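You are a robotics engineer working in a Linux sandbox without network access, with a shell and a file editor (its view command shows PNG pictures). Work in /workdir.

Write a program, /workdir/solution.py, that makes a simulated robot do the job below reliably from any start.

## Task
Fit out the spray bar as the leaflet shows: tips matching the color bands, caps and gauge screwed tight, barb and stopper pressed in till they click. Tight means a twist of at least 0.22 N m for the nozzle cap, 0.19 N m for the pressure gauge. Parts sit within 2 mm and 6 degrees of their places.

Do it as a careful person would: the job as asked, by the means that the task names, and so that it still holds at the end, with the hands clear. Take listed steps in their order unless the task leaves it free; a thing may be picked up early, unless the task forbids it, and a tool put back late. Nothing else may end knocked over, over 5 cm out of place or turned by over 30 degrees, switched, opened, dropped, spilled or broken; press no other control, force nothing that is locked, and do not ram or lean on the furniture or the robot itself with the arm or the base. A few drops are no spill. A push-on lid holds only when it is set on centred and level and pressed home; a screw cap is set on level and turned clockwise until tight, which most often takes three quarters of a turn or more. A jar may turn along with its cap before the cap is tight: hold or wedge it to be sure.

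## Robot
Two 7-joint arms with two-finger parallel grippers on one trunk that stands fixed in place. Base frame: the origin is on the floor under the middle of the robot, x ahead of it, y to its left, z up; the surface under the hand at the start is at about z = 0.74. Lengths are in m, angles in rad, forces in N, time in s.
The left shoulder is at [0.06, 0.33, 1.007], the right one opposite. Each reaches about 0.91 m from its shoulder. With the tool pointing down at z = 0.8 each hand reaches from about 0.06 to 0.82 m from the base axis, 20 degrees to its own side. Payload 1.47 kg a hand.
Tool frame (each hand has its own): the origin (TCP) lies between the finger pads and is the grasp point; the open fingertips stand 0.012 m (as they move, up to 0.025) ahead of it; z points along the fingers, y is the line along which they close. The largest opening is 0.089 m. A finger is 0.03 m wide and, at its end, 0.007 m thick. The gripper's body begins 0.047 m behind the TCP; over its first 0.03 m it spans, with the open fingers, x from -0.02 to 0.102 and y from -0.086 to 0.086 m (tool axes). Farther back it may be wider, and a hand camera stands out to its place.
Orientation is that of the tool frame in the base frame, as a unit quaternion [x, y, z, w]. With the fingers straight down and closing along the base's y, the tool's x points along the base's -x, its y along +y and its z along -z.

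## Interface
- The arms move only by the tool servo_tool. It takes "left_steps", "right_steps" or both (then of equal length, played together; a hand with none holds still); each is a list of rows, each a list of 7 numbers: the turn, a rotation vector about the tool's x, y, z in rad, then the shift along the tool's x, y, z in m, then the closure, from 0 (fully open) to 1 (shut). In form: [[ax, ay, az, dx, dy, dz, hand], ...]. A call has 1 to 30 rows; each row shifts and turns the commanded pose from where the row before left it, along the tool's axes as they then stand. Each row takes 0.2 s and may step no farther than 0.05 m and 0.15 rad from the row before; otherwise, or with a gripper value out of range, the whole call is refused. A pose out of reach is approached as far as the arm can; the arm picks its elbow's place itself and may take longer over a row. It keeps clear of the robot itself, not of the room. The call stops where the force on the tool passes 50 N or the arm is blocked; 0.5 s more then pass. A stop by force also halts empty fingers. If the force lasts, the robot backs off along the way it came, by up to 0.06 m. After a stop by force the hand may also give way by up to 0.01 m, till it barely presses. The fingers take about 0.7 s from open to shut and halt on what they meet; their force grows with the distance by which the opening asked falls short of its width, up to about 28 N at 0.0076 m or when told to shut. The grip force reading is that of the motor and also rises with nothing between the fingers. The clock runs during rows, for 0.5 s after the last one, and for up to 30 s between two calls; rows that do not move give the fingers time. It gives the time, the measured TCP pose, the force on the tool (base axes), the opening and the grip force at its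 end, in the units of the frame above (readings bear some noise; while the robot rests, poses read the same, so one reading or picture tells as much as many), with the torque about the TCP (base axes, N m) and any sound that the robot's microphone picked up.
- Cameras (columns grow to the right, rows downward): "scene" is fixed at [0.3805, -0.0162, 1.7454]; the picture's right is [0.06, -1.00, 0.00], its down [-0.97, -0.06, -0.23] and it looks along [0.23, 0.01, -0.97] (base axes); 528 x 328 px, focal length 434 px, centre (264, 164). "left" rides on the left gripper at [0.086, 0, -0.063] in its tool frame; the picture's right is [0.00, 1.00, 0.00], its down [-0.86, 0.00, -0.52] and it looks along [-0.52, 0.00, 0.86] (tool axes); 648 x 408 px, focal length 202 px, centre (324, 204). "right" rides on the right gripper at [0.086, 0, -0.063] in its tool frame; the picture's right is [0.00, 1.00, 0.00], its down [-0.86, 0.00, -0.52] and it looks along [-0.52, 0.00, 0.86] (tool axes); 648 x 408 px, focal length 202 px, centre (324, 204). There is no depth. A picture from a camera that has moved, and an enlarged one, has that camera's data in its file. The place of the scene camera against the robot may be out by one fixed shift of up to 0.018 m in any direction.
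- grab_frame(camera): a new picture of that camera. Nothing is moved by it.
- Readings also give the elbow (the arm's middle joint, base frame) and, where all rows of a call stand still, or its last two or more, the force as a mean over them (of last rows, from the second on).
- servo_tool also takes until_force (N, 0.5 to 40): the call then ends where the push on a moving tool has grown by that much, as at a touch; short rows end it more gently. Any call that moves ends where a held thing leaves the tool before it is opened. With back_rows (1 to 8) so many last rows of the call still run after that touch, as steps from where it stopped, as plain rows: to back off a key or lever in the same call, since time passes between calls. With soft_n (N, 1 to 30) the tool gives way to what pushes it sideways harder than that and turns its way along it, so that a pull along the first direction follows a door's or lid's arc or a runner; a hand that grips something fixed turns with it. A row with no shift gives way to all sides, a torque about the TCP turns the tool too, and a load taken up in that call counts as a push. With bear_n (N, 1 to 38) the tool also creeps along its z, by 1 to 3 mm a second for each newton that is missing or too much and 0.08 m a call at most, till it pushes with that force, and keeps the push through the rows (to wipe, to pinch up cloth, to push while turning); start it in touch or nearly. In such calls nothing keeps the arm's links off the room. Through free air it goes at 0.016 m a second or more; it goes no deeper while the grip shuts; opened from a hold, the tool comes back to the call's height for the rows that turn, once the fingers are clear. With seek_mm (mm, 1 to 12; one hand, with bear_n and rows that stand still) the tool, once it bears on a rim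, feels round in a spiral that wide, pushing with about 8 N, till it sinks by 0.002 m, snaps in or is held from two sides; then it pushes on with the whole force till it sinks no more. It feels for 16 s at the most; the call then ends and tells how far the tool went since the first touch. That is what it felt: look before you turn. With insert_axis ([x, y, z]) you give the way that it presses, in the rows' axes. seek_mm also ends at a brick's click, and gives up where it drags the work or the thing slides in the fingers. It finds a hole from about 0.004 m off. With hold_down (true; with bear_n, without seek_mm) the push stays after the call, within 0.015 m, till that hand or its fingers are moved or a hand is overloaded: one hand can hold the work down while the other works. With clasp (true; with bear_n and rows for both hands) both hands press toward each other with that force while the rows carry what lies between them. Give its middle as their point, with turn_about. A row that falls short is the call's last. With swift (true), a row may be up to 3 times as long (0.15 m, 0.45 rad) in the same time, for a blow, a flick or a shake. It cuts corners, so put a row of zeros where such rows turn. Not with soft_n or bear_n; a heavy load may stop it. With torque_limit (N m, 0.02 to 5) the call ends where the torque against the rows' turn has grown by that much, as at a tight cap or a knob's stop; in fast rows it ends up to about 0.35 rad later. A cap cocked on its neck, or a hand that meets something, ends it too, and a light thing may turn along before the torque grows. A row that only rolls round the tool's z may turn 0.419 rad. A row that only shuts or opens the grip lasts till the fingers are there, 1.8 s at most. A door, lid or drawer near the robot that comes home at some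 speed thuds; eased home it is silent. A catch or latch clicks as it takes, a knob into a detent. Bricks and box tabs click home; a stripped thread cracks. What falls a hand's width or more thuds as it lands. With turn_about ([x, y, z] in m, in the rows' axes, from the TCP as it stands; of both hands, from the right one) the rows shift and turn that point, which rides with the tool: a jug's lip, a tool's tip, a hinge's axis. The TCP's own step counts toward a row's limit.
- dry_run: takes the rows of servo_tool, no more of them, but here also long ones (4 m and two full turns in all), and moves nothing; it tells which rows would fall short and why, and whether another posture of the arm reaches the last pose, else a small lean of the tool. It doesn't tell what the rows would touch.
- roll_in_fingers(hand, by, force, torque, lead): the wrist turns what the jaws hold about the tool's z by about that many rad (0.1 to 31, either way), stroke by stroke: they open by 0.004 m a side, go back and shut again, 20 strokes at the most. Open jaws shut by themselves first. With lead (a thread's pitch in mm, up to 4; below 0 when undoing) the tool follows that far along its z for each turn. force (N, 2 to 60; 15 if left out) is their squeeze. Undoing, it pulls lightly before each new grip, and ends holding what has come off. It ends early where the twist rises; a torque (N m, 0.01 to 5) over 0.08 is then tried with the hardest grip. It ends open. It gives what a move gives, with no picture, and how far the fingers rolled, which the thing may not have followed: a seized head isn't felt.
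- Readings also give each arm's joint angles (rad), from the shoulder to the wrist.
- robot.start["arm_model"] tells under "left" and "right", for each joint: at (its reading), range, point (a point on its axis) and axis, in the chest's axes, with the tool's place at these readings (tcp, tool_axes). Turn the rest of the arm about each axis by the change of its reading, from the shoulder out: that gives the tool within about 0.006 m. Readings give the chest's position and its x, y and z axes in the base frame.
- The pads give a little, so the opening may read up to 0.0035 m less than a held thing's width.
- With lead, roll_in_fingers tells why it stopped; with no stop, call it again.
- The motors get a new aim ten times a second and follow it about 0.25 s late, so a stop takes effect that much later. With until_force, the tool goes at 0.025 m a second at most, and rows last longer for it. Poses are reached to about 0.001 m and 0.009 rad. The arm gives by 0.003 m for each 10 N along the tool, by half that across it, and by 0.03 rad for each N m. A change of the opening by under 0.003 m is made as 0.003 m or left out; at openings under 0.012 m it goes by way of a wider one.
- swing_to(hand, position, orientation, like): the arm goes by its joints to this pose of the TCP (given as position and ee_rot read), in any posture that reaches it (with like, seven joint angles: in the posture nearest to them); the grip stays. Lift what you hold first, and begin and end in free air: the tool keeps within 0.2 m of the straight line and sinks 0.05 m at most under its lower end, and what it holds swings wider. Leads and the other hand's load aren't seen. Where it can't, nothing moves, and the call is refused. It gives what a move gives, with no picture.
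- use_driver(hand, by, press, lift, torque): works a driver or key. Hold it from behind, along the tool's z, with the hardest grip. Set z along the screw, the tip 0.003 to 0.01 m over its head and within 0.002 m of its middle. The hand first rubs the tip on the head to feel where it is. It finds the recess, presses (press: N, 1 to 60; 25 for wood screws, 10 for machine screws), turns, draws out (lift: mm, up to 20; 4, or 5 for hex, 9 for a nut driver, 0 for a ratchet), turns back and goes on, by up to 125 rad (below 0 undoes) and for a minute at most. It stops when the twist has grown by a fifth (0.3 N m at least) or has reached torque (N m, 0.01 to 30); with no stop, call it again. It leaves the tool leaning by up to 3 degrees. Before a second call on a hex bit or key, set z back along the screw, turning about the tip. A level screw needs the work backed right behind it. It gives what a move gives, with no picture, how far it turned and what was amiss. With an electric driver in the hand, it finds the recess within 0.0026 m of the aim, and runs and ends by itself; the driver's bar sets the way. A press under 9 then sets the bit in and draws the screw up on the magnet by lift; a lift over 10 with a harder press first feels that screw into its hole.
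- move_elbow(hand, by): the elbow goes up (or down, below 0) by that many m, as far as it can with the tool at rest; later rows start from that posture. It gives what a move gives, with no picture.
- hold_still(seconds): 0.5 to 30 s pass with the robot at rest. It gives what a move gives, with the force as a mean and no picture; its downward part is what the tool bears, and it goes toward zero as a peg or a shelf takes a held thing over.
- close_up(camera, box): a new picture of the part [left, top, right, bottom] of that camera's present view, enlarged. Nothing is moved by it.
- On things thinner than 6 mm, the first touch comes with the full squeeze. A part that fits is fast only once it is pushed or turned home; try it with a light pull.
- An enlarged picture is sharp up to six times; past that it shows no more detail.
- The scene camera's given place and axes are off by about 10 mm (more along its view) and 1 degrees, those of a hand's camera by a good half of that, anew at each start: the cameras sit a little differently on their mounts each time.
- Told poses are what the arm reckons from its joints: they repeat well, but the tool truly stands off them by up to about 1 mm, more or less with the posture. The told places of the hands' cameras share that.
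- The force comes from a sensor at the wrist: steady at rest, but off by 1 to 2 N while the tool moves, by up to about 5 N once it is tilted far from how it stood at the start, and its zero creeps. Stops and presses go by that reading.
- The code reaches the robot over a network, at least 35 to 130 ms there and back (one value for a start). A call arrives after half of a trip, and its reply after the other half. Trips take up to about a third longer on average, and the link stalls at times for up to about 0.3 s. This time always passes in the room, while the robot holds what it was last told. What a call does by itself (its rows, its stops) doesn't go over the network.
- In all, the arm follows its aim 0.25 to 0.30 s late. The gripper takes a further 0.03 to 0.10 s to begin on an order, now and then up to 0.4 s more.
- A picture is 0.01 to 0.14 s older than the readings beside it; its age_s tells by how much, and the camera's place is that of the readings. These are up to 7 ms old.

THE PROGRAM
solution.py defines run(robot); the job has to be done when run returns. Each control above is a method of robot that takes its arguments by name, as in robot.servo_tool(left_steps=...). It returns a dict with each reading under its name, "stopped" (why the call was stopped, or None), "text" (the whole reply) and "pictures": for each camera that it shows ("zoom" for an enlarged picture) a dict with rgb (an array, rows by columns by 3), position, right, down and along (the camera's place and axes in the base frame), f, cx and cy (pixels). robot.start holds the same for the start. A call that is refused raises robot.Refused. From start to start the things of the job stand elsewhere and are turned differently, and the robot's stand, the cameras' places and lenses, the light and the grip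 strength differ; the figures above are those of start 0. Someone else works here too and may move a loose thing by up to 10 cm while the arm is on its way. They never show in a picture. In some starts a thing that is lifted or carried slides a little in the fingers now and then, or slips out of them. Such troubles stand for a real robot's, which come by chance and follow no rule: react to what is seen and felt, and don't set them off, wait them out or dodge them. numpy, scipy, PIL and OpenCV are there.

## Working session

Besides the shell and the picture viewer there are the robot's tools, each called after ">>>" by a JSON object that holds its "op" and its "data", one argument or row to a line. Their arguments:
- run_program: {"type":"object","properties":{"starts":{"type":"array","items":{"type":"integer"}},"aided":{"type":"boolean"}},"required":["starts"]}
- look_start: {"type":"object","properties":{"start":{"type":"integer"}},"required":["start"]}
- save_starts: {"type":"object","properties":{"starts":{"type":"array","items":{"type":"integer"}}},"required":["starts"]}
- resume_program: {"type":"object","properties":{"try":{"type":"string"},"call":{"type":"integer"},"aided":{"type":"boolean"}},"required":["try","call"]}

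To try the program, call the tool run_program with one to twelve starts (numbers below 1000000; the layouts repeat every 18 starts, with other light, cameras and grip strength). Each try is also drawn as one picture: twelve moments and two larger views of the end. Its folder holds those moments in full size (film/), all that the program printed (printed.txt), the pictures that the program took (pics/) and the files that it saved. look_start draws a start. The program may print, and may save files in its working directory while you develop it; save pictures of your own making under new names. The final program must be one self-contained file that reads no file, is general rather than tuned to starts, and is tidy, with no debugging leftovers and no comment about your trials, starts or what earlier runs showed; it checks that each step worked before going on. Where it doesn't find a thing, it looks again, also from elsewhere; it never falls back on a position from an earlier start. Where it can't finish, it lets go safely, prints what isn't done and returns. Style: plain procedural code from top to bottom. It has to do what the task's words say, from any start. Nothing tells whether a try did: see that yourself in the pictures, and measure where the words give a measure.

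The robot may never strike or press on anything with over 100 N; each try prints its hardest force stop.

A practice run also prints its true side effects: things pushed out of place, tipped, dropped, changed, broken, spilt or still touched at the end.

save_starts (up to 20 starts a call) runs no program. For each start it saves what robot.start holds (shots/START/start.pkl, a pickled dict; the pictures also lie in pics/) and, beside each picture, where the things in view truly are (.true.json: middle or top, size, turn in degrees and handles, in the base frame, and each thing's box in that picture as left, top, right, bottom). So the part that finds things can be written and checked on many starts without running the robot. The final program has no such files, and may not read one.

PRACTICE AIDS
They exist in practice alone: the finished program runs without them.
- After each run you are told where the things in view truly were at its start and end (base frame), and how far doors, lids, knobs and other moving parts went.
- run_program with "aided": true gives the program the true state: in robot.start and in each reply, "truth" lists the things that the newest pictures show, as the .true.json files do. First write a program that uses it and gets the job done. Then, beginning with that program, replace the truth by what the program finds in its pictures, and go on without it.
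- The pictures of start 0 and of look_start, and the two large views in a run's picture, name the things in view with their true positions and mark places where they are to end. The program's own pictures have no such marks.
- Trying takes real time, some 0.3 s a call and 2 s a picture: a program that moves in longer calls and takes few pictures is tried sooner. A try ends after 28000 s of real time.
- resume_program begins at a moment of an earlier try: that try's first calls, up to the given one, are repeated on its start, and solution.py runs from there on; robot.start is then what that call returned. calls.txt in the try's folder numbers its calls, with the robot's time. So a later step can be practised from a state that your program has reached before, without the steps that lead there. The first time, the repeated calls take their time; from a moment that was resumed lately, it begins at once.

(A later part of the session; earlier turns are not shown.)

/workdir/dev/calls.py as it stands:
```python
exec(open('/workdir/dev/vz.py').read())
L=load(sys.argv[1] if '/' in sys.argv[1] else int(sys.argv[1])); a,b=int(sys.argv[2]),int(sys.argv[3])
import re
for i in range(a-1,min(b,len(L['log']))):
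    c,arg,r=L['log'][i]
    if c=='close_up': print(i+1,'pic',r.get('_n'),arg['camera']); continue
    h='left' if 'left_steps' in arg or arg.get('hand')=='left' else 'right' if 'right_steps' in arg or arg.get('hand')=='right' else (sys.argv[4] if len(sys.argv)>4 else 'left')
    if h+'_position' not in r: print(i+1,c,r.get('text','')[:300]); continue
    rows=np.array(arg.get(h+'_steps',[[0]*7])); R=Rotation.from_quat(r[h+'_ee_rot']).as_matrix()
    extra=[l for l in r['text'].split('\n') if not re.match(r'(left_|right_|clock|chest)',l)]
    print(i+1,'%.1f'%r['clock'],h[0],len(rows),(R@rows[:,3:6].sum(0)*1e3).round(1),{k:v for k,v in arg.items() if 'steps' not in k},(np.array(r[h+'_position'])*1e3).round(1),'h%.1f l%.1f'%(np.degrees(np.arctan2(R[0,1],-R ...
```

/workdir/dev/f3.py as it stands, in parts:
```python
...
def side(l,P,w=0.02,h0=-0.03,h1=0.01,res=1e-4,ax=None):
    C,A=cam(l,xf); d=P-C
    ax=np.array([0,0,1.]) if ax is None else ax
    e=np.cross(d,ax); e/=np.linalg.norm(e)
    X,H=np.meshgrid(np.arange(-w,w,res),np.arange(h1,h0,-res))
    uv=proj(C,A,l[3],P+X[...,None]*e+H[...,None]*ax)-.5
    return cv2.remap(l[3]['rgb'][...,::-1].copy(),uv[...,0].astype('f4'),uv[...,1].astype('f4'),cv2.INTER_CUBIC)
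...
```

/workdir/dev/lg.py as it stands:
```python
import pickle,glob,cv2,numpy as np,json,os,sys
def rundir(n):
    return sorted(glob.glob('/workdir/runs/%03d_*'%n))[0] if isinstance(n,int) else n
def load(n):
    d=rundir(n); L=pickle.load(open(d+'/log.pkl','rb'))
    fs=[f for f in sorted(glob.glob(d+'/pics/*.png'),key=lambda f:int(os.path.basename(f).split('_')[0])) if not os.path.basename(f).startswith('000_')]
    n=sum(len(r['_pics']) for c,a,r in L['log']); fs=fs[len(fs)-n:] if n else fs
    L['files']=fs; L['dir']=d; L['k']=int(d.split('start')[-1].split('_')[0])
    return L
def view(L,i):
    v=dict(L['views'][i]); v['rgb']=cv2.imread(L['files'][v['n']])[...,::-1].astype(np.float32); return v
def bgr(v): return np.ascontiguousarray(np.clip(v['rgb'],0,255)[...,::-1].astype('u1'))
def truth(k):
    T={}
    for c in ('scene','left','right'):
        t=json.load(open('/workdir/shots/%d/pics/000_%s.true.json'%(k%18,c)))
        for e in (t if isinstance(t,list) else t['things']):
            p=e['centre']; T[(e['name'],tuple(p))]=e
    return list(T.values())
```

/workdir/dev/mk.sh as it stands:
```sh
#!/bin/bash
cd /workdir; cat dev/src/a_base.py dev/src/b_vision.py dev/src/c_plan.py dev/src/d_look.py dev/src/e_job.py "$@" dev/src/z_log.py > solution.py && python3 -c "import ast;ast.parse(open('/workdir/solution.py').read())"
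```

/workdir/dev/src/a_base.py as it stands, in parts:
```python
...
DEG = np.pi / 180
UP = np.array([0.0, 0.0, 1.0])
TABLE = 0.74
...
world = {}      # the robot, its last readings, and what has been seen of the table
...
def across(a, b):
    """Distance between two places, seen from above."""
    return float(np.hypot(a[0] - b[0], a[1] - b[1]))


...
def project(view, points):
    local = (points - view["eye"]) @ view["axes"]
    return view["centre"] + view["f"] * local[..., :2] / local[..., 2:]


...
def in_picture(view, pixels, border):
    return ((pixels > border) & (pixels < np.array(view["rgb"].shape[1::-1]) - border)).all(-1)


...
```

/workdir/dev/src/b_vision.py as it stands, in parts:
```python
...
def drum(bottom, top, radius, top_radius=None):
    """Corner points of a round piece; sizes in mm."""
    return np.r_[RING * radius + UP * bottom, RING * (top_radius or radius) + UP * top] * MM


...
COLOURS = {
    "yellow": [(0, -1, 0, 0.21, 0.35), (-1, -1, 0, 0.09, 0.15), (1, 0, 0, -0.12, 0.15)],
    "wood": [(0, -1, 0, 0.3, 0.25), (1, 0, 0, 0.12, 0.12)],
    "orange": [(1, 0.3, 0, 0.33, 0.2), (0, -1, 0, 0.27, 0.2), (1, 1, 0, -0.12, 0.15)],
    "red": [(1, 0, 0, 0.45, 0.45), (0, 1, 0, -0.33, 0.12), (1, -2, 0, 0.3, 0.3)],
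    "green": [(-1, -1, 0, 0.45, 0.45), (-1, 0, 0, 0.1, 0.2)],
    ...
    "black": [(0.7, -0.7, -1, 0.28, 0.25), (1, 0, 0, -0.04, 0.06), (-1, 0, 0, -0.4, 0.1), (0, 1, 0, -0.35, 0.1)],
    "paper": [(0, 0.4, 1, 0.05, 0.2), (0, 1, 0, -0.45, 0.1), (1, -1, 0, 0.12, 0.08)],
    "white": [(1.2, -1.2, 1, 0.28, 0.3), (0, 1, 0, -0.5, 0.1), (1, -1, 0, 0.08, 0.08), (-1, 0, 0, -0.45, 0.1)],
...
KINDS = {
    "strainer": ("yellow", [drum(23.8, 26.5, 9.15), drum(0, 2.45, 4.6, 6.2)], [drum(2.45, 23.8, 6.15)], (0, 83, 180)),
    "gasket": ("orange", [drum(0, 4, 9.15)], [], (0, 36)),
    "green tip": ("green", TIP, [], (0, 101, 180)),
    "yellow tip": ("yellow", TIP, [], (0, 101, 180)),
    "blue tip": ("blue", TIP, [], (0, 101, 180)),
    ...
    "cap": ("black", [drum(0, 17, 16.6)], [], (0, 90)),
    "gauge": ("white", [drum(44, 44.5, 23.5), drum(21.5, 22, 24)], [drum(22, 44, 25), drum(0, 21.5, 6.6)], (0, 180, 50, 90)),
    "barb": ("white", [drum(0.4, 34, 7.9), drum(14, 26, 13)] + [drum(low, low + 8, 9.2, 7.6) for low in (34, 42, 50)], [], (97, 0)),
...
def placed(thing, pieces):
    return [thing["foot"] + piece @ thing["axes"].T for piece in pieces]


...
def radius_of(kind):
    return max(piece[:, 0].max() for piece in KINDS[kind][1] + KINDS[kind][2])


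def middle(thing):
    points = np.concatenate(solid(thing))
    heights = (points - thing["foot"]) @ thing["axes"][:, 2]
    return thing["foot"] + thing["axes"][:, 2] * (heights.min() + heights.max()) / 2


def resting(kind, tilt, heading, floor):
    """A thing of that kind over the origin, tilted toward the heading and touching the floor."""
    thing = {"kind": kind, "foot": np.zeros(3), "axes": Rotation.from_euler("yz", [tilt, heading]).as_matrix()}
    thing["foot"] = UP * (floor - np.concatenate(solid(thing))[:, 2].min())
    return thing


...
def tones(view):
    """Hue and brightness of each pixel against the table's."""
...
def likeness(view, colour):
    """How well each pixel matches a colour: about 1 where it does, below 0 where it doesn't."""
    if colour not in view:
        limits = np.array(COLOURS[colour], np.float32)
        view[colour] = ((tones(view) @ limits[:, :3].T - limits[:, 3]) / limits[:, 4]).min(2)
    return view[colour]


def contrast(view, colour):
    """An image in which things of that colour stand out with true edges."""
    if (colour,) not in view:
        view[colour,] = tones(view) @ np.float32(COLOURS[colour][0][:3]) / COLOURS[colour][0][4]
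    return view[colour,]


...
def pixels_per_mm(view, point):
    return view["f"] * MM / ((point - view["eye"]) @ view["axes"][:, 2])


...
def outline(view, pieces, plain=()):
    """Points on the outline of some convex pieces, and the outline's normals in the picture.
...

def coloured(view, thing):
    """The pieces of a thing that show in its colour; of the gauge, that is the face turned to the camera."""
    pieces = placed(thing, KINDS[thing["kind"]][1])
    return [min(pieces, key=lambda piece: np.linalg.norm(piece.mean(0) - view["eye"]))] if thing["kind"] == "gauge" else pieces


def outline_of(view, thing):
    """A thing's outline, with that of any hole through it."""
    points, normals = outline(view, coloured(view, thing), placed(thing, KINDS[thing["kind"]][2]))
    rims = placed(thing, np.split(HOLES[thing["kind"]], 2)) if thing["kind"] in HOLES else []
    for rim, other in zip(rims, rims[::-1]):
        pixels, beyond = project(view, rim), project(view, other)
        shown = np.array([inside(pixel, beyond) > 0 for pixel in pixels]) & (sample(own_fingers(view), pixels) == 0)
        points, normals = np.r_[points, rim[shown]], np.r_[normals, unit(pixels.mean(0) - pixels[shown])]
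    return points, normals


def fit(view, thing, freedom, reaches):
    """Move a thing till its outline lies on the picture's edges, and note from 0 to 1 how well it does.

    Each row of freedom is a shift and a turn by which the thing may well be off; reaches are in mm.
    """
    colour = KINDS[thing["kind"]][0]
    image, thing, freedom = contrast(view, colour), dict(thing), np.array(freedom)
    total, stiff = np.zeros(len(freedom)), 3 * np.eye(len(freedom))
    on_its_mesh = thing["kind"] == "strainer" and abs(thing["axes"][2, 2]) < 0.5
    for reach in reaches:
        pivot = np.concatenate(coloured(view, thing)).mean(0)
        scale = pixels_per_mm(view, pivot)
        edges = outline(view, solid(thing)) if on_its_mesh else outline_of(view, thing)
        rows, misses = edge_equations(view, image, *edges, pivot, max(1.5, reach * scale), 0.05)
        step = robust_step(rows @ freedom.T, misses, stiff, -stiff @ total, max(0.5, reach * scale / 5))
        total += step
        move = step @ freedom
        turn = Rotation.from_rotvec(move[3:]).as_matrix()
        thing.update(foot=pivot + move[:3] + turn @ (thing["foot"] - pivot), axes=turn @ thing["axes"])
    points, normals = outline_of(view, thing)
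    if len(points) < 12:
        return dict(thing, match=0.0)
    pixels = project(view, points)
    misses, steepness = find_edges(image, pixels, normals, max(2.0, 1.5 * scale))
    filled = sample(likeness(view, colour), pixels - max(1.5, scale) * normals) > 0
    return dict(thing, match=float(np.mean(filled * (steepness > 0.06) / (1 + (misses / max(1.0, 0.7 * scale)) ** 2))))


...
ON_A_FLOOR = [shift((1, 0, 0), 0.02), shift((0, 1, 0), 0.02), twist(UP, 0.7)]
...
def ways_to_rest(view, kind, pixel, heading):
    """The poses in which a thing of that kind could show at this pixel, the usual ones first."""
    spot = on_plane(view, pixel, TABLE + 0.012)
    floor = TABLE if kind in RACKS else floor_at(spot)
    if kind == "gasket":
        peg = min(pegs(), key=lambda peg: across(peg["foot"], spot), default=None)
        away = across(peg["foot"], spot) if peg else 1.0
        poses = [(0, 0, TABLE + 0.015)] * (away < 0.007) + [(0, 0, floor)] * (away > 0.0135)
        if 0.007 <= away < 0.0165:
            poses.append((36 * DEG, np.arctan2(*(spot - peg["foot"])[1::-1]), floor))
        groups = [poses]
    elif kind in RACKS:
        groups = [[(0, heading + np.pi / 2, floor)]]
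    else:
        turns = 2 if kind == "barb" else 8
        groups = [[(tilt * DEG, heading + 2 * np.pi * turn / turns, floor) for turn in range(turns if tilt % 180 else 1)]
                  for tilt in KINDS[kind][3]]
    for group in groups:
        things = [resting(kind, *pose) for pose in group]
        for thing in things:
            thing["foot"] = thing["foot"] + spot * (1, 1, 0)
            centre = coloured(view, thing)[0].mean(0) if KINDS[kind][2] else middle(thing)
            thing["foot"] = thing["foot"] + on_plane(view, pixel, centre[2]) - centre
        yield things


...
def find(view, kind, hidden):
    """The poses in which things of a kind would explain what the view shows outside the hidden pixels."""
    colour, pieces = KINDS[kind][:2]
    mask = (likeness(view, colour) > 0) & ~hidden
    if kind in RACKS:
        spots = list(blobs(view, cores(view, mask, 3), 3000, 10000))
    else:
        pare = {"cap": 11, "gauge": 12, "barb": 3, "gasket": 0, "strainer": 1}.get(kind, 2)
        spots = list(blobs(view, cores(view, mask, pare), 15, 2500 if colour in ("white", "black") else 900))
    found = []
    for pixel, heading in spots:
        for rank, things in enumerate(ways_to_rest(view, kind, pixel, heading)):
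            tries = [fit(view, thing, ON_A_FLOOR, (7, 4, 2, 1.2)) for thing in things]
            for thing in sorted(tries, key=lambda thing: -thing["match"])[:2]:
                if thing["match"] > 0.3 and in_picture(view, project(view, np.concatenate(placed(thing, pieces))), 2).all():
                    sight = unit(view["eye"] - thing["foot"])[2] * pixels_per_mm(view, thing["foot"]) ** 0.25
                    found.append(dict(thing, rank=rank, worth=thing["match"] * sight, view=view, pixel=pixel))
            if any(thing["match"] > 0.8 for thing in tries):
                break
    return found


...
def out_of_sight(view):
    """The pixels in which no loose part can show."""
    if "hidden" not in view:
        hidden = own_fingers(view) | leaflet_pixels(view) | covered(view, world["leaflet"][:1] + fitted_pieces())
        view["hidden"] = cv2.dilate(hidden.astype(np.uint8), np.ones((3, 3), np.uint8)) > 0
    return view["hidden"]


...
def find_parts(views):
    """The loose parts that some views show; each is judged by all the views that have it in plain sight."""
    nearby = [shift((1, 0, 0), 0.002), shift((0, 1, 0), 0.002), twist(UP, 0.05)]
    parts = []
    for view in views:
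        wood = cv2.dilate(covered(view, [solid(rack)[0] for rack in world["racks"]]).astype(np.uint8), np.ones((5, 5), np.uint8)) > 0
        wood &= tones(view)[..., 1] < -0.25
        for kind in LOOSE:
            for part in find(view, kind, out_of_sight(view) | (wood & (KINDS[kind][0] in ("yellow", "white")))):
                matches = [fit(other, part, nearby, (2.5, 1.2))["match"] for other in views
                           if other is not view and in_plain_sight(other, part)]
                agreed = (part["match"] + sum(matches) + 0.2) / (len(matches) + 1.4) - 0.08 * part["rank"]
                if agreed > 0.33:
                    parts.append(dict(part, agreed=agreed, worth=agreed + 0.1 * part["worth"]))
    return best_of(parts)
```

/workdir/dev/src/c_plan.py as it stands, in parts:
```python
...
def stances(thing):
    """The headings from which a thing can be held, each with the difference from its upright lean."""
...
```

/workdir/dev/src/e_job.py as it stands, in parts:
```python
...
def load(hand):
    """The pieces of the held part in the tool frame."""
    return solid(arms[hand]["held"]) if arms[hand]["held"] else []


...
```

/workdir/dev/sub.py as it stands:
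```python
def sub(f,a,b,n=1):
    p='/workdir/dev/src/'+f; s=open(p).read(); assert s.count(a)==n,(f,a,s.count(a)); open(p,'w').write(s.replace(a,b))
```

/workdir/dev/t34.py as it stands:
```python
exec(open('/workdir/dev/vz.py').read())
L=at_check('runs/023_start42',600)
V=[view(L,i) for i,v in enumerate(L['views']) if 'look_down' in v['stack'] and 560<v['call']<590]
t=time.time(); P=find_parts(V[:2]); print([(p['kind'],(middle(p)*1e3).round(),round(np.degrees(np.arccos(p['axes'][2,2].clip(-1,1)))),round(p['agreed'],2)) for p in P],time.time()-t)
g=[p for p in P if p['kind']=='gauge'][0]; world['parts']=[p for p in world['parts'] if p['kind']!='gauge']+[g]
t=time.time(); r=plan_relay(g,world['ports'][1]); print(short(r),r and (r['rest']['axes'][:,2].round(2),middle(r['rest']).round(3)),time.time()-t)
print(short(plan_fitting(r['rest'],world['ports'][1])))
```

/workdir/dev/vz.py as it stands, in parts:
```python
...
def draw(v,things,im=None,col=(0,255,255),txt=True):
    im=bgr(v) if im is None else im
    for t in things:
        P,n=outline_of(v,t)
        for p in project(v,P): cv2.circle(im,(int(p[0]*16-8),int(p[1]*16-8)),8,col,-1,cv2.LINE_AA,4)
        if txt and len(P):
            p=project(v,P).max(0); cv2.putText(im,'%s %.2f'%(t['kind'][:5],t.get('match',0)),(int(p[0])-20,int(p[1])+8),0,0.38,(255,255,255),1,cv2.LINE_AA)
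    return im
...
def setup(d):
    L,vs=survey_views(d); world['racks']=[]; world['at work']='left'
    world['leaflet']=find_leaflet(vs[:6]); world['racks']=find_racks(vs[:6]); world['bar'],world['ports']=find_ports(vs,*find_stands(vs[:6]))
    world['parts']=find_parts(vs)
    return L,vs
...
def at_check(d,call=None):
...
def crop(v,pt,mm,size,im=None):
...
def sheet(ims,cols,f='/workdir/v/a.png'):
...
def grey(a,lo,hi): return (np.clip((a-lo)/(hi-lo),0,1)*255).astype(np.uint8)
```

>>> {"op": "resume_program", "data": {
  "try": "023_start42",
  "call": 563
}}

```text
start 42: the program ran to its end; ended at 1375 s after 278 calls; force stops 0; side effects: none; picture: runs/026_start42/film.png
truly, at the start (base frame, m): tip strainer middle [0.523, 0.065, 0.753], turned 131.0 degrees; tip gasket middle [0.589, 0.333, 0.753], turned -102.0 degrees; green spray tip middle [0.631, -0.056, 0.75], turned -106.0 degrees; tip strainer middle [0.554, 0.308, 0.753], turned -178.0 degrees; tip gasket middle [0.595, 0.285, 0.748], turned -95.0 degrees; yellow spray tip middle [0.612, -0.127, 0.75], turned 89.0 degrees; tip strainer middle [0.523, 0.112, 0.753], turned 152.0 degrees; tip gasket middle [0.591, 0.237, 0.748], turned -78.0 degrees; blue spray tip middle [0.444, 0.042, 0.75], turned 9.0 degrees; tip strainer middle [0.416, 0.283, 0.753], turned 115.0 degrees; tip gasket middle [0.59, 0.17, 0.757], turned -90.0 degrees; red spray tip middle [0.568, 0.06, 0.75], turned 177.0 degrees; nozzle cap middle [0.75, 0.246, 0.749], turned 131.0 degrees; nozzle cap middle [0.446, 0.204, 0.749], turned -132.0 degrees; nozzle cap middle [0.553, -0.011, 0.749], turned 100.0 degrees; nozzle cap middle [0.456, -0.379, 0.749], turned -47.0 degrees
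truly, at the end (base frame, m): tip strainer middle [0.7, -0.135, 0.8], turned 111.0 degrees; tip gasket middle [0.7, 0.09, 0.815], turned 144.0 degrees; green spray tip middle [0.7, 0.09, 0.827], turned -99.0 degrees; tip strainer middle [0.7, 0.09, 0.8], turned 161.0 degrees; tip gasket middle [0.7, 0.015, 0.815], turned 142.0 degrees; yellow spray tip middle [0.7, 0.015, 0.827], turned 92.0 degrees; tip strainer middle [0.7, -0.06, 0.8], turned 130.0 degrees; tip gasket middle [0.7, -0.135, 0.815], turned 160.0 degrees; blue spray tip middle [0.7, -0.06, 0.827], turned 97.0 degrees; tip strainer middle [0.7, 0.015, 0.799], turned 84.0 degrees; tip gasket middle [0.7, -0.06, 0.815], turned -152.0 degrees; red spray tip middle [0.7, -0.135, 0.827], turned 166.0 degrees; nozzle cap middle [0.7, 0.09, 0.816], turned 113.0 degrees; nozzle cap middle [0.7, 0.015, 0.816], turned -156.0 degrees; nozzle cap middle [0.7, -0.06, 0.816], turned 94.0 degrees; nozzle cap middle [0.7, -0.135, 0.816], turned -27.0 degrees
1132 121 no gauge was found [0.4, -0.1, 1.0]
1318 242 no gauge was found [0.4, -0.1, 1.0]
Stopped: the gauge could not be fitted
```

```bash
cd /workdir && head -32 runs/026_start42/notes.txt | cut -c1-170; python3 dev/calls.py runs/026_start42 1 30 left | cut -c1-150 | head -40
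```

```text
 951 6 close []
 951 6 PLAN gauge [624.8, -264.5] 180 relay left 4.39 [-50.0, 55.0, 35.0, -35.0] 18.5 8.0 0.91
 968 11 hover gauge [-2.6, -2.5, 0.0] 0.75
 973 13 down False [0.2, -0.7, -0.4] [-0.4, -0.9, 0.7]
 976 16 shut 49.9 27.8 [-0.5, -0.8, 3.1]
 989 22 set [-0.4, -0.5, 1.0] [1.9, -1.4, 0.2]
 999 30 close [('yellow tip', 0.39)]
1004 32 swing left [0.3, 0.0, 0.0, 2.0, 0.0, 0.9, 0.0]
1008 36 swing left [0.2, -0.4, -0.1, 2.3, -0.1, 1.0, 0.1]
1013 40 swing left [0.1, 0.0, -0.1, 1.9, 0.0, 1.0, 0.1]
1018 44 swing left [0.4, -0.5, -0.4, 2.4, -0.3, 1.0, 0.5]
1023 47 swing right [0.2, -0.4, -0.1, 2.3, -0.1, 1.0, 0.1]
1028 51 swing right [0.2, 0.0, -0.1, 1.9, 0.0, 1.0, 0.1]
1033 55 swing right [0.4, 0.0, 0.1, 1.9, -0.2, 1.0, 0.6]
1040 59 swing right [1.0, -0.2, -0.1, 2.1, -0.2, 1.1, 1.0]
1049 63 swing right [1.0, 0.0, -0.2, 2.1, -0.1, 0.7, 0.2]
1056 67 swing right [0.8, -0.5, -0.3, 2.4, -0.4, 0.9, 0.6]
1063 71 swing right [0.2, 0.0, 0.0, 2.0, -0.1, 0.8, 0.2]
1068 75 swing right [0.5, 0.0, 0.2, 1.9, -0.3, 1.0, 0.8]
1074 79 swing right [0.8, -0.1, 0.3, 2.0, -0.3, 1.1, 1.2]
1079 83 swing right [0.4, -0.5, -0.4, 2.4, -0.3, 1.0, 0.5]
1087 89 swing left [0.0, 0.0, 0.0, 2.0, 0.0, 0.8, -0.1]
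1094 93 swing left [0.2, 0.0, 0.2, 2.0, -0.1, 0.9, 0.2]
1099 97 swing left [0.4, -0.4, -0.1, 2.3, -0.1, 1.0, 0.4]
1104 101 swing left [0.3, 0.0, -0.1, 1.9, -0.1, 1.0, 0.2]
1110 105 swing left [0.4, -0.5, -0.4, 2.4, -0.3, 1.0, 0.5]
1118 111 swing right [0.0, 0.0, -0.1, 1.9, 0.0, 1.0, -0.1]
1124 115 swing right [0.2, 0.0, 0.2, 1.9, -0.1, 1.0, 0.4]
1131 119 swing right [0.6, -0.3, 0.0, 2.2, -0.2, 1.0, 0.7]
1132 121 TROUBLE no gauge was found [0.4, -0.1, 1.0]
1149 131 swing right [0.2, 0.0, -0.1, 1.9, 0.0, 1.0, 0.1]
1154 135 swing right [0.3, 0.0, 0.2, 1.9, -0.2, 1.0, 0.6]
1 dry_run every row is in reach
2 949.3 l 9 [-108.7   75.8   66.7] {} [552.2 -81.3 910.5] h-41.1 l20.7 F [0.1, -0.3, 0.7] Tz 0.02 w48.5 0.0 left joints allow a turn about the tool's 
3 pic 0 left
4 dry_run every row is in reach
5 951.1 l 5 [ 42.7 -62.3  -6.3] {} [ 596.  -143.3  910.2] h-41.5 l13.8 F [0.3, 0.0, 0.6] Tz 0.0 w48.5 0.0 left joints allow a turn about the tool's z 
6 pic 1 left
7 dry_run every row is in reach
8 966.8 l 12 [  16.3 -110.8  -66.9] {} [ 580.8 -211.5  810.1] h-49.8 l55.0 F [-0.3, -0.9, 1.1] Tz 0.14 w56.4 0.1 left joints allow a turn about the to
9 dry_run every row is in reach
10 967.6 l 1 [ 0.  -0.5  0.3] {'until_force': 6.0} [ 581.  -212.9  810.3] h-50.0 l55.0 F [-0.6, -1.0, 0.8] Tz 0.15 w56.4 0.1 left joints allow a turn 
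11 pic 2 left
12 970.0 l 8 [ 36.2 -48.7  -0.1] {} [ 616.7 -261.2  810.7] h-49.9 l54.9 F [-0.1, -0.8, 0.9] Tz 0.1 w56.4 0.2 left joints allow a turn about the tool's
13 973.3 l 13 [  0.4   0.4 -44.6] {'until_force': 4.0} [ 617.2 -261.6  765.6] h-50.0 l55.0 F [-0.4, -0.9, 0.7] Tz 0.13 w56.4 0.0 left joints allow a t
14 974.1 l 1 [-0.2  0.7  0.4] {} [ 617.2 -261.7  767. ] h-50.0 l55.0 F [-0.5, -1.0, 0.9] Tz 0.15 w56.4 0.1 left joints allow a turn about the tool's z
15 974.9 l 1 [-0.1  0.4 -0.4] {} [ 616.4 -261.   765.6] h-49.9 l55.0 F [-0.3, -0.9, 1.1] Tz 0.13 w56.4 0.0 left joints allow a turn about the tool's z
16 976.5 l 1 [0. 0. 0.] {} [ 616.7 -261.2  766.7] h-50.2 l55.5 F [-0.5, -0.8, 3.1] Tz 0.13 w49.9 27.8 left joints allow a turn about the tool's z of: 
17 978.3 l 6 [ 0.3  0.1 20.2] {} [ 617.5 -260.2  786.5] h-50.2 l55.4 F [-0.2, -0.9, -0.2] Tz 0.12 w49.9 27.3 left joints allow a turn about the tool's
18 dry_run every row is in reach
19 985.2 l 30 [-150.2  168.3  103.8] {} [533.6   2.  798.8] h34.9 l-34.8 F [1.8, -1.5, -1.0] Tz -0.15 w49.9 27.6 left joints allow a turn about the to
20 dry_run every row is in reach
21 986.1 l 1 [-0.5  0.2 -0.8] {'until_force': 6.0} [533.5   2.7 798.3] h34.8 l-35.3 F [1.9, -1.4, -1.2] Tz -0.16 w49.9 28.0 left joints allow a turn a
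22 988.9 l 16 [ -0.1  -0.1 -31.4] {'until_force': 3.0} [533.3   2.2 774.2] h34.8 l-35.3 F [1.9, -1.4, 0.2] Tz -0.16 w49.9 28.1 left joints allow a tur
23 989.9 l 1 [0. 0. 0.] {} [533.3   2.3 774.2] h34.8 l-35.3 F [2.1, -1.4, 0.1] Tz -0.17 w55.9 0.1 left joints allow a turn about the tool's z of: [4.5
24 991.5 l 5 [ 0.   0.1 30. ] {} [532.7   2.4 804. ] h34.8 l-35.1 F [1.7, -1.5, -0.2] Tz -0.16 w55.9 0.0 left joints allow a turn about the tool's z o
25 dry_run every row is in reach
26 997.1 l 24 [-81.3 177.4  24.8] {} [432.4 103.2 909.8] h-35.3 l20.9 F [0.0, -0.2, 0.9] Tz 0.03 w55.9 0.0 left joints allow a turn about the tool's z
27 pic 3 left
28 dry_run every row is in reach
29 998.9 l 5 [ 41.6 -63.9  -4.9] {} [474.9  39.3 909.7] h-35.1 l14.1 F [0.4, 0.2, 0.8] Tz 0.01 w55.9 0.0 left joints allow a turn about the tool's z o
30 pic 4 left
```

```bash
cd /workdir && cat > dev/t32.py <<'E'
exec(open('/workdir/dev/vz.py').read())
L=at_check('runs/026_start42',5); pt=(0.53,0.0,0.76); A,B,C=[],[],[]
for i,v in enumerate(L['views']):
    if 'look_down' in v['stack'] and 20<v['call']<125 and len(A)<7:
        v=view(L,i)
        if in_picture(v,project(v,np.array(pt)),45):
            F=[p for p in find(v,'gauge',out_of_sight(v)) if across(middle(p),pt)<0.04]
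            print(v['call'],round(pixels_per_mm(v,np.array(pt)),2),[(p['rank'],round(p['match'],2),(middle(p)*1e3).round()) for p in F])
            t=tones(v)
            A.append(crop(v,pt,45,184)); B.append(crop(v,pt,45,184,grey(likeness(v,'white'),-1,1))); C.append(crop(v,pt,45,184,grey(t[...,0]-t[...,1],-0.1,0.6)))
n=len(A); sheet(A+B+C,n)
E
python3 dev/t32.py
```

```text
27 2.04 []
30 2.04 []
34 1.23 []
61 1.02 [(2, 0.36, array([503., -19., 759.]))]
81 1.01 [(2, 0.37, array([501., -17., 759.])), (2, 0.37, array([500., -16., 759.])), (3, 0.44, array([512., -10., 765.])), (3, 0.39, array([528.,   3., 765.]))]
95 1.16 []
121 0.99 [(2, 0.43, array([503., -20., 759.])), (2, 0.38, array([504., -23., 759.])), (3, 0.36, array([530.,   1., 765.])), (3, 0.32, array([512., -12., 765.]))]
```

View /workdir/v/a.png

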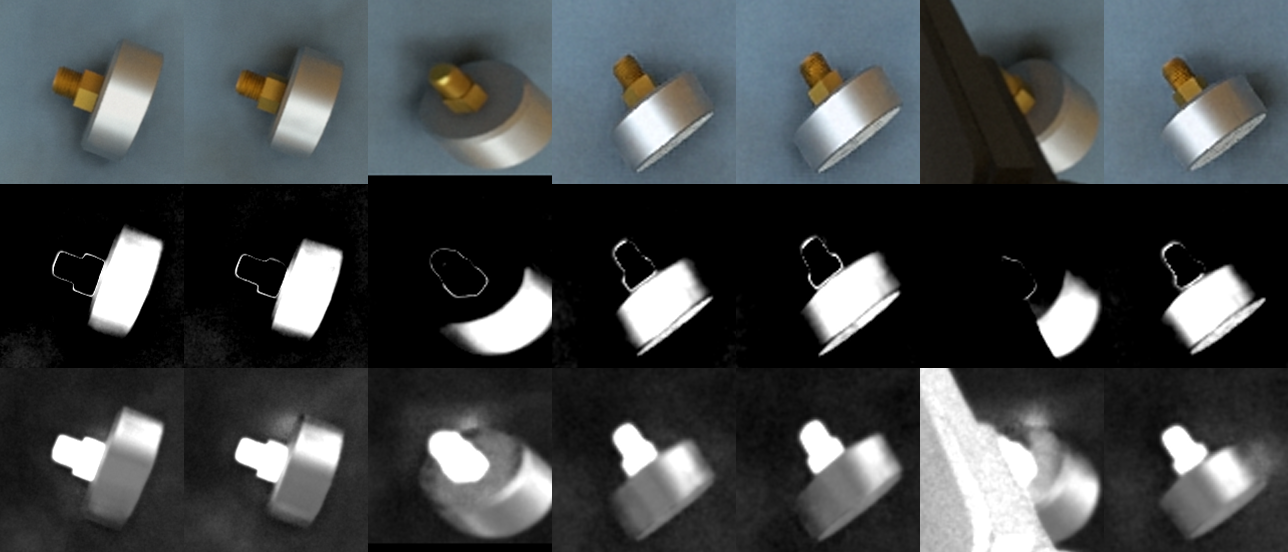

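```bash
cd /workdir && python3 - <<'E'
exec(open('/workdir/dev/sub.py').read())
sub('b_vision.py','[drum(22, 44, 25), drum(0, 21.5, 6.6)], (0, 180, 50, 90))','[drum(22, 44, 25), drum(13, 21.5, 7.6), drum(0, 13, 6.6)], (0, 180, 50, 90))')
sub('b_vision.py','''def coloured(view, thing):
    """The pieces of a thing that show in its colour; of the gauge, that is the face turned to the camera."""
    pieces = placed(thing, KINDS[thing["kind"]][1])
    return [min(pieces, key=lambda piece: np.linalg.norm(piece.mean(0) - view["eye"]))] if thing["kind"] == "gauge" else pieces
''','''def on_its_side(thing):
    return abs(thing["axes"][2, 2]) < 0.75


def aspect(view, thing):
    """The pieces of a thing that show in its colour, and those that only hide them.

    A gauge shows its dial or its back; its polished case mirrors the table unless it lies on its side.
    """
    shown, plain = (placed(thing, pieces) for pieces in KINDS[thing["kind"]][1:3])
    if thing["kind"] != "gauge":
        return shown, plain
    if on_its_side(thing):
        return plain[:1], plain[1:]
    return [min(shown, key=lambda face: np.linalg.norm(face.mean(0) - view["eye"]))], plain
''')
sub('b_vision.py','outline(view, coloured(view, thing), placed(thing, KINDS[thing["kind"]][2]))','outline(view, *aspect(view, thing))')
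sub('b_vision.py','''    on_its_mesh = thing["kind"] == "strainer" and abs(thing["axes"][2, 2]) < 0.5
''','''    whole = on_its_side(thing) and KINDS[thing["kind"]][2]
''')
sub('b_vision.py','np.concatenate(coloured(view, thing)).mean(0)','np.concatenate(aspect(view, thing)[0]).mean(0)')
sub('b_vision.py','if on_its_mesh else','if whole else')
sub('b_vision.py','coloured(view, thing)[0].mean(0)','aspect(view, thing)[0][0].mean(0)')
sub('b_vision.py','"gauge": 12,','"gauge": 8,')
E
cat > dev/t32.py <<'E'
exec(open('/workdir/dev/vz.py').read())
L=at_check('runs/026_start42',5); pt=(0.53,0.0,0.76); A,V=[],[]
for i,v in enumerate(L['views']):
    if 'look_down' in v['stack'] and 20<v['call']<125 and len(A)<7:
        v=view(L,i)
        if in_picture(v,project(v,np.array(pt)),45):
            F=sorted([p for p in find(v,'gauge',out_of_sight(v)) if across(middle(p),pt)<0.04],key=lambda p:-p['match']); V.append(v)
            print(v['call'],round(pixels_per_mm(v,np.array(pt)),2),[(p['rank'],round(p['match'],2),(middle(p)*1e3).round(1),round(np.degrees(stances(p)[0][0]))) for p in F[:3]])
            A.append(crop(v,pt,45,184,draw(v,F[:1],txt=False)))
sheet(A,len(A))
for W in (V[:2],V[2:]): print([(p['kind'],(middle(p)*1e3).round(),round(np.degrees(np.arccos(p['axes'][2,2].clip(-1,1)))),round(p['agreed'],2)) for p in find_parts(W)])
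E
python3 dev/t32.py
```

```text
27 2.04 [(3, 0.3, array([507.6, -10.1, 765. ]), 32)]
30 2.04 [(3, 0.33, array([526. ,   1.5, 765. ]), -147)]
34 1.23 []
61 1.02 [(3, 0.4, array([523.5,  -1.8, 765. ]), -144), (3, 0.37, array([505.8, -15. , 765. ]), 36)]
81 1.01 [(3, 0.4, array([506.2, -15.1, 765. ]), 38), (3, 0.4, array([523.5,  -1.8, 765. ]), -142)]
95 1.16 []
121 0.99 [(3, 0.34, array([524.1,  -3.3, 765. ]), -147), (3, 0.3, array([505.6, -15.5, 765. ]), 34)]
[('yellow tip', array([531.,   3., 750.]), 0, 0.39)]
[('barb', array([ 454., -202.,  753.]), 97, 0.81), ('stopper', array([629.,   5., 752.]), 90, 0.71), ('strainer', array([530.,   2., 753.]), 0, 0.43), ('cap', array([726.,  33., 748.]), 0, 0.41), ('barb', array([513.,  -4., 769.]), 0, 0.35), ('cap', array([727., -57., 757.]), 90, 0.35)]
```

View /workdir/v/a.png

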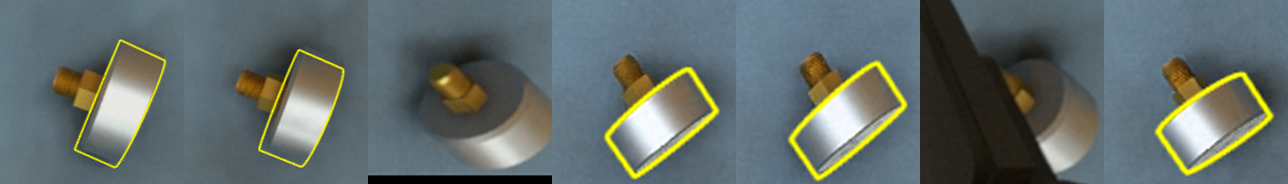

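```bash
cd /workdir && cat > dev/t35.py <<'E'
exec(open('/workdir/dev/vz.py').read())
L=at_check('runs/026_start42',5); pt=np.array((0.527,0.0,0.76)); V=[]
for i,v in enumerate(L['views']):
    if 'look_down' in v['stack'] and 20<v['call']<125 and len(V)<7:
        v=view(L,i)
        if in_picture(v,project(v,np.array(pt)),45) and v['call']!=95: V.append(v)
def setk(P):
    w,t,c0,c1,r,h0,hr,tr=P
    COLOURS['metal']=[(1.2,-1.2,w,t,0.3)]
    for v in V: v.pop('metal',0); v.pop(('metal',),0)
    KINDS['w']=('metal',[drum(c0,c1,r),drum(h0,c0,hr),drum(0,h0,tr)],[],(90,))
def fits(P,hd=-145):
    setk(P); g=resting('w',np.pi/2,hd*DEG,TABLE); g['foot'][2]=0.765; g['foot'][:2]+=pt[:2]-middle(g)[:2]
    return [fit(v,g,ON_A_FLOOR,(7,4,2,1.2)) for v in V]
P=[0.6,0.15,22,44,25,13,7.6,6.6]; best=np.mean([f['match'] for f in fits(P)]); print(best)
for it in range(3):
    for j,st in enumerate((0.2,0.04,0.5,0.5,0.5,0.5,0.3,0.2)):
        for sg in (1,-1):
            while True:
                Q=list(P); Q[j]+=sg*st; s=np.mean([f['match'] for f in fits(Q)])
                if s>best+0.004 and Q[1]>0.05: P,best=Q,s
                else: break
    print(np.round(P,2),best)
for hd in (35,-145):
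    F=fits(P,hd); print([(round(f['match'],2),(middle(f)[:2]*1e3).round(1).tolist(),round(np.degrees(stances(f)[0][0]))) for f in F])
sheet([crop(v,pt,40,210,draw(v,[f],txt=False)) for v,f in zip(V,F)]+[crop(v,pt,40,210,grey(likeness(v,'metal'),-1,3)) for v in V],len(V))
E
python3 dev/t35.py
```

```text
0.39054345387481176
[ 0.2   0.07 23.   43.5  24.5  12.5   7.9   5.2 ] 0.6305839388977582
[-0.    0.07 23.   43.5  24.5  11.5   7.9   5.2 ] 0.6519510132167036
[-0.    0.07 23.   43.5  24.5  11.5   7.9   5.2 ] 0.6519510132167036
[(0.14, [524.5, -1.9], 28), (0.15, [524.5, -0.3], 41), (0.2, [526.0, 0.9], 50), (0.1, [520.5, -3.6], 28), (0.08, [520.7, -3.6], 38), (0.1, [522.4, -3.7], 38)]
[(0.58, [526.1, 0.1], -147), (0.53, [525.9, -0.1], -149), (0.63, [528.3, -0.1], -145), (0.72, [524.0, -2.0], -144), (0.72, [524.1, -1.8], -145), (0.73, [524.1, -2.5], -145)]
```

View /workdir/v/a.png

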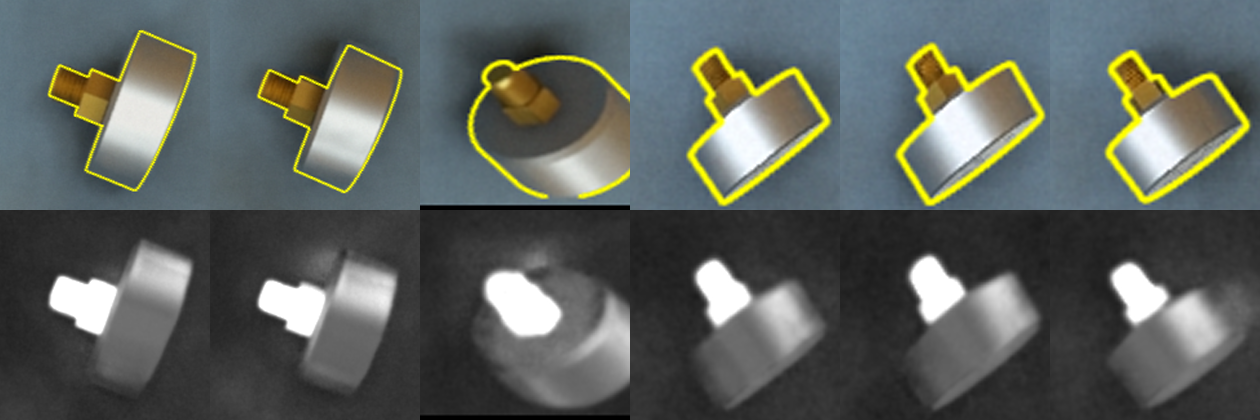

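```bash
cd /workdir && python3 - <<'E'
exec(open('/workdir/dev/sub.py').read())
sub('b_vision.py','[drum(22, 44, 25), drum(13, 21.5, 7.6), drum(0, 13, 6.6)], (0, 180, 50, 90))','[drum(22.5, 44, 24.9), drum(12, 22.5, 7.9), drum(0, 12, 5.8)], (0, 90, 50, 180))')
sub('b_vision.py','''    "paper": [''','''    "metal": [(1, -1, 0, 0.06, 0.25)],
    "paper": [''')
s=open('dev/src/b_vision.py').read(); a=s.index('def aspect('); b=s.index('def outline_of(')
s=s[:a]+'''def aspect(view, thing):
    """The colour by which a thing is told, the pieces that show in it, and those that only hide them.

    A gauge shows its dial or its back; its polished case mirrors the table unless it lies on its side.
    """
    colour, (shown, plain) = KINDS[thing["kind"]][0], (placed(thing, pieces) for pieces in KINDS[thing["kind"]][1:3])
    if thing["kind"] != "gauge":
        return colour, shown, plain
    if on_its_side(thing):
        return "metal", plain, []
    return colour, [min(shown, key=lambda face: np.linalg.norm(face.mean(0) - view["eye"]))], plain


'''+s[b:]
open('dev/src/b_vision.py','w').write(s)
sub('b_vision.py','outline(view, *aspect(view, thing))','outline(view, *aspect(view, thing)[1:])')
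sub('b_vision.py','''    whole = on_its_side(thing) and KINDS[thing["kind"]][2]
''','''    on_its_mesh = thing["kind"] == "strainer" and on_its_side(thing)
''')
sub('b_vision.py','if whole else','if on_its_mesh else')
sub('b_vision.py','colour = KINDS[thing["kind"]][0]\n','colour = aspect(view, thing)[0]\n')
sub('b_vision.py','np.concatenate(aspect(view, thing)[0]).mean(0)','np.concatenate(aspect(view, thing)[1]).mean(0)')
sub('b_vision.py','aspect(view, thing)[0][0].mean(0)','aspect(view, thing)[1][0].mean(0)')
sub('b_vision.py','- 0.08 * part["rank"]','- 0.08 * part["rank"] ** 0.5')
sub('b_vision.py','worth=agreed + 0.1 * part["worth"]','worth=agreed + 0.1 * part["worth"] + 6 * radius_of(kind)')
E
python3 dev/t32.py | tail -2; python3 dev/t34.py; python3 dev/t14.py | cut -c1-230
```

```text
[('gauge', array([526.,  -0., 765.]), 90, 0.39)]
[('barb', array([ 454., -202.,  753.]), 97, 0.81), ('stopper', array([629.,   5., 752.]), 90, 0.71), ('gauge', array([524.,  -2., 765.]), 90, 0.59), ('cap', array([726.,  33., 748.]), 0, 0.41), ('cap', array([727., -57., 757.]), 90, 0.35)]
[('gauge', array([ 625., -265.,  762.]), 180, 0.64)] 1.0347893238067627
l c4.4 lean 55/-125/-35 head -50/35 ahead 8 low 18.5 w 50 cov 0.91 str 120 (array([-0.82, -0.57,  0.  ]), array([0.53 , 0.   , 0.765])) 10.86573052406311
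l c2.4 lean -35/55/55 head -145/-10 ahead -6 low 16.5 w 50 cov 1.00 str 120
22 4 bar [750. -34.] 0 stopper(460,-161 t90 m0.84) barb(654,-455 t97 m0.74) gauge(768,-320 t0 m0.58) strainer(756,163 t83 m0.43) strainer(783,127 t83 m0.39) cap(786,-354 t90 m0.34) MISS [] low 0.68 7 5s
23 5 bar [700. -34.] 0 stopper(612,-224 t90 m0.77) barb(400,-53 t97 m0.65) gauge(698,-425 t50 m0.53) strainer(731,-195 t83 m0.35) MISS [] low 0.60 7 7s
24 6 bar [700.  14.] 0 stopper(629,1 t90 m0.80) barb(455,-203 t97 m0.75) gauge(648,-191 t0 m0.41) strainer(730,162 t83 m0.37) MISS [] low 0.64 7 8s
25 7 bar [700.  14.] 0 stopper(441,-1 t90 m0.79) barb(727,-315 t97 m0.74) yellow tip(448,375 t0 m0.59 IS strainer) gauge(463,-245 t0 m0.46) MISS ['strainer(450,370)'] low 0.54 7 8s
27 9 bar [700. -36.] 0 stopper(588,2 t90 m0.80) barb(377,-122 t97 m0.68) gauge(345,-278 t0 m0.52) MISS [] low 0.65 7 9s
28 10 bar [700. -34.] 0 stopper(665,26 t90 m0.77) barb(545,1 t97 m0.73) gauge(508,-99 t0 m0.49) strainer(731,-187 t83 m0.37) strainer(732,-247 t83 m0.35) MISS [] low 0.50 7 8s
29 11 bar [700.  16.] 0 stopper(699,-267 t90 m0.83) barb(467,-151 t97 m0.71) gauge(371,-99 t0 m0.51) MISS [] low 0.56 7 6s
31 13 bar [798. -84.] 0 stopper(764,-351 t90 m0.80) barb(648,-86 t97 m0.75) gauge(625,-422 t0 m0.61) MISS [] low 0.71 7 6s
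32 14 bar [748.  16.] 0 stopper(708,-335 t90 m0.80) barb(630,-206 t97 m0.72) gauge(613,-68 t0 m0.58) strainer(754,211 t83 m0.42) cap(773,-23 t90 m0.34) MISS [] low 0.61 7 8s
33 15 bar [ 700. -186.] 0 barb(550,-170 t97 m0.69) gauge(379,-523 t0 m0.44) stopper(667,-157 t90 m0.48) MISS [] low 0.62 7 8s
34 16 bar [750. -84.] 0 stopper(675,-222 t90 m0.83) barb(479,11 t97 m0.70) gauge(556,-452 t0 m0.55) cap(776,-55 t90 m0.43) strainer(760,-295 t83 m0.40) strainer(757,110 t83 m0.37) MISS [] low 0.66 7 6s
35 17 bar [700.  16.] 0 stopper(482,-188 t90 m0.83) barb(530,-351 t97 m0.77) gauge(436,-336 t0 m0.64) MISS [] low 0.60 7 7s
1 1 bar [698. -34.] 0 stopper(537,-109 t90 m0.74) barb(425,-358 t97 m0.72) gauge(548,-384 t0 m0.56) MISS [] low 0.45 6 6s
11 11 bar [700.  16.] 0 stopper(699,-267 t90 m0.82) barb(467,-150 t97 m0.72) gauge(371,-98 t0 m0.52) yellow tip(722,-214 t0 m0.38) strainer(707,-143 t83 m0.34) MISS [] low 0.57 6 5s
12 12 bar [800.  16.] 0 barb(541,151 t97 m0.73) stopper(720,79 t90 m0.59) gauge(705,-149 t0 m0.51) MISS [] low 0.51 6 5s
2 2 bar [750. -84.] 0 stopper(689,-468 t90 m0.78) barb(654,-130 t97 m0.71) gauge(519,-79 t0 m0.53) red tip(790,-196 t0 m0.47) cap(776,-54 t90 m0.39) cap(776,-260 t90 m0.39) cap(777,-143 t90 m0.33) strainer(763,-304 t83 m0.34) MISS
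3 3 bar [ 700. -184.] 0 stopper(522,-241 t90 m0.81) barb(497,-307 t97 m0.71) gauge(419,-502 t0 m0.47) strainer(709,-407 t83 m0.38) MISS [] low 0.66 6 5s
8 8 bar [750. -36.] 0 stopper(477,-313 t90 m0.76) barb(694,-448 t97 m0.69) gauge(539,-149 t0 m0.52) cap(776,-5 t90 m0.38) strainer(767,-254 t83 m0.36) MISS [] low 0.54 6 5s
0 0 bar [698.  14.] 0 stopper(349,-141 t90 m0.78) gauge(459,11 t0 m0.58) barb(663,-60 t97 m0.59) strainer(720,-221 t0 m0.44) strainer(707,-136 t83 m0.37) yellow tip(718,-204 t101 m0.35) MISS [] low 0.39 7 7s
```

```bash
cd /workdir && cat > dev/t36.py <<'E'
exec(open('/workdir/dev/vz.py').read())
import glob,re
data=[]
for d in sorted(glob.glob('/workdir/runs/023_*')):
    L=load(d); ks=[k for k,v in L['chk'].items() if pickle.loads(v)[2].get('tag')=='gauge']
    if not ks or d.endswith('42'): continue
    at_check(d,ks[0]); g=[p for p in world['parts'] if p['kind']=='gauge']
    if not g: continue
    g=resting('gauge',0,0,TABLE)|{'foot':np.r_[middle(g[0])[:2],TABLE]}
    vs=[i for i,v in enumerate(L['views']) if v['call']>ks[0] and ('look_closely' in v['stack'] or 'grasp' in v['stack'])][:3]
    sv=[i for i,v in enumerate(L['views']) if v['call']<32 and 'look_down' in v['stack'] and in_picture(v|{'rgb':np.zeros((408,648,3))},project(v,g['foot']+UP*.044),40)][:2]
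    for i in vs+sv:
        v=view(L,i); tones(v); f=fit(v,g,ON_A_FLOOR,(7,4,2,1.2))
        if f['match']>0.25: data.append((v,f))
print(len(data),np.round([f['match'] for v,f in data],2))
K=KINDS['gauge']
for r in (23,23.3,23.5,23.8,24.1,24.5):
  for z in (44,):
    KINDS['gauge']=(K[0],[drum(z,z+.5,r),K[1][1]],K[2],K[3])
    m=np.array([fit(v,f,ON_A_FLOOR,(2,1.2))['match'] for v,f in data]); s=np.array([pixels_per_mm(v,f['foot']) for v,f in data])
    print(r,z,m[s<1.4].mean().round(2),m[(s>1.4)&(s<2.6)].mean().round(2),m[s>2.6].mean().round(2),m.min().round(2))
KINDS['gauge']=K
D=sorted(data,key=lambda e:e[1]['match'])[:6]
sheet([crop(v,f['foot']+UP*.044,32,210,draw(v,[f],txt=False)) for v,f in D]+[crop(v,f['foot']+UP*.044,32,210,grey(contrast(v,'white'),0,6)) for v,f in D],6)
E
python3 dev/t36.py
```

```text
25 [0.49 0.48 0.58 0.57 0.42 0.48 0.52 0.58 0.63 0.73 0.44 0.55 0.51 0.61
 0.58 0.51 0.55 0.54 0.62 0.85 0.59 0.38 0.47 0.51 0.45]
23 44 0.44 0.43 0.5 0.3
23.3 44 0.49 0.49 0.55 0.37
23.5 44 0.55 0.53 0.6 0.41
23.8 44 0.66 0.64 0.73 0.52
24.1 44 0.79 0.78 0.89 0.66
24.5 44 0.92 0.89 0.85 0.75
```

View /workdir/v/a.png

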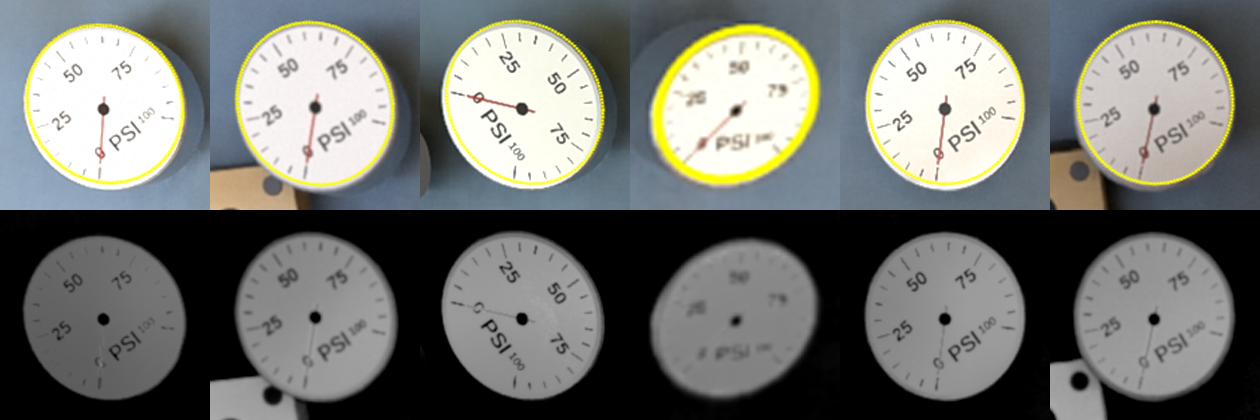

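```bash
cd /workdir && python3 - <<'E'
s=open('/workdir/dev/t36.py').read()
s=s.replace("for r in (23,23.3,23.5,23.8,24.1,24.5):\n  for z in (44,):","for r in (24.3,24.5,24.7):\n  for z,t in ((43,.5),(44,.5),(43,1.5),(45,.5)):").replace("drum(z,z+.5,r)","drum(z,z+t,r)").replace("print(r,z,","print(r,z,t,")
open('/workdir/dev/t36.py','w').write(s)
E
python3 dev/t36.py | tail -12; cat > dev/t37.py <<'E'
exec(open('/workdir/dev/vz.py').read())
L,vs=setup('/workdir/runs/017_start25'); pt=np.array((0.45,0.37,0.755)); ims=[]
for v in vs:
    if in_picture(v,project(v,pt),15):
        F=[p for k in('strainer','yellow tip') for p in find(v,k,out_of_sight(v)) if across(middle(p),pt)<0.02]
        print([(p['kind'],p['rank'],round(p['match'],2),(middle(p)*1e3).round().tolist()) for p in F])
        ims+=[crop(v,pt,25,200),crop(v,pt,25,200,grey(likeness(v,'yellow'),-1,1))]
sheet(ims,len(ims))
E
python3 dev/t37.py
```

```text
24.3 43 0.5 0.85 0.82 0.89 0.66
24.3 44 0.5 0.88 0.86 0.92 0.76
24.3 43 1.5 0.92 0.87 0.93 0.77
24.3 45 0.5 0.9 0.89 0.86 0.76
24.5 43 0.5 0.91 0.88 0.92 0.76
24.5 44 0.5 0.92 0.89 0.85 0.75
24.5 43 1.5 0.94 0.88 0.85 0.68
24.5 45 0.5 0.92 0.87 0.74 0.66
24.7 43 0.5 0.92 0.87 0.85 0.68
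24.7 44 0.5 0.91 0.84 0.72 0.63
24.7 43 1.5 0.89 0.82 0.72 0.59
24.7 45 0.5 0.88 0.79 0.59 0.51
[('strainer', 0, 0.59, [450.0, 369.0, 753.0]), ('strainer', 1, 0.42, [451.0, 377.0, 748.0]), ('strainer', 1, 0.37, [447.0, 378.0, 748.0]), ('strainer', 2, 0.58, [449.0, 372.0, 753.0]), ('yellow tip', 0, 0.63, [448.0, 375.0, 750.0]), ('yellow tip', 1, 0.47, [450.0, 372.0, 748.0]), ('yellow tip', 1, 0.42, [448.0, 372.0, 748.0]), ('yellow tip', 2, 0.67, [449.0, 369.0, 750.0])]
```

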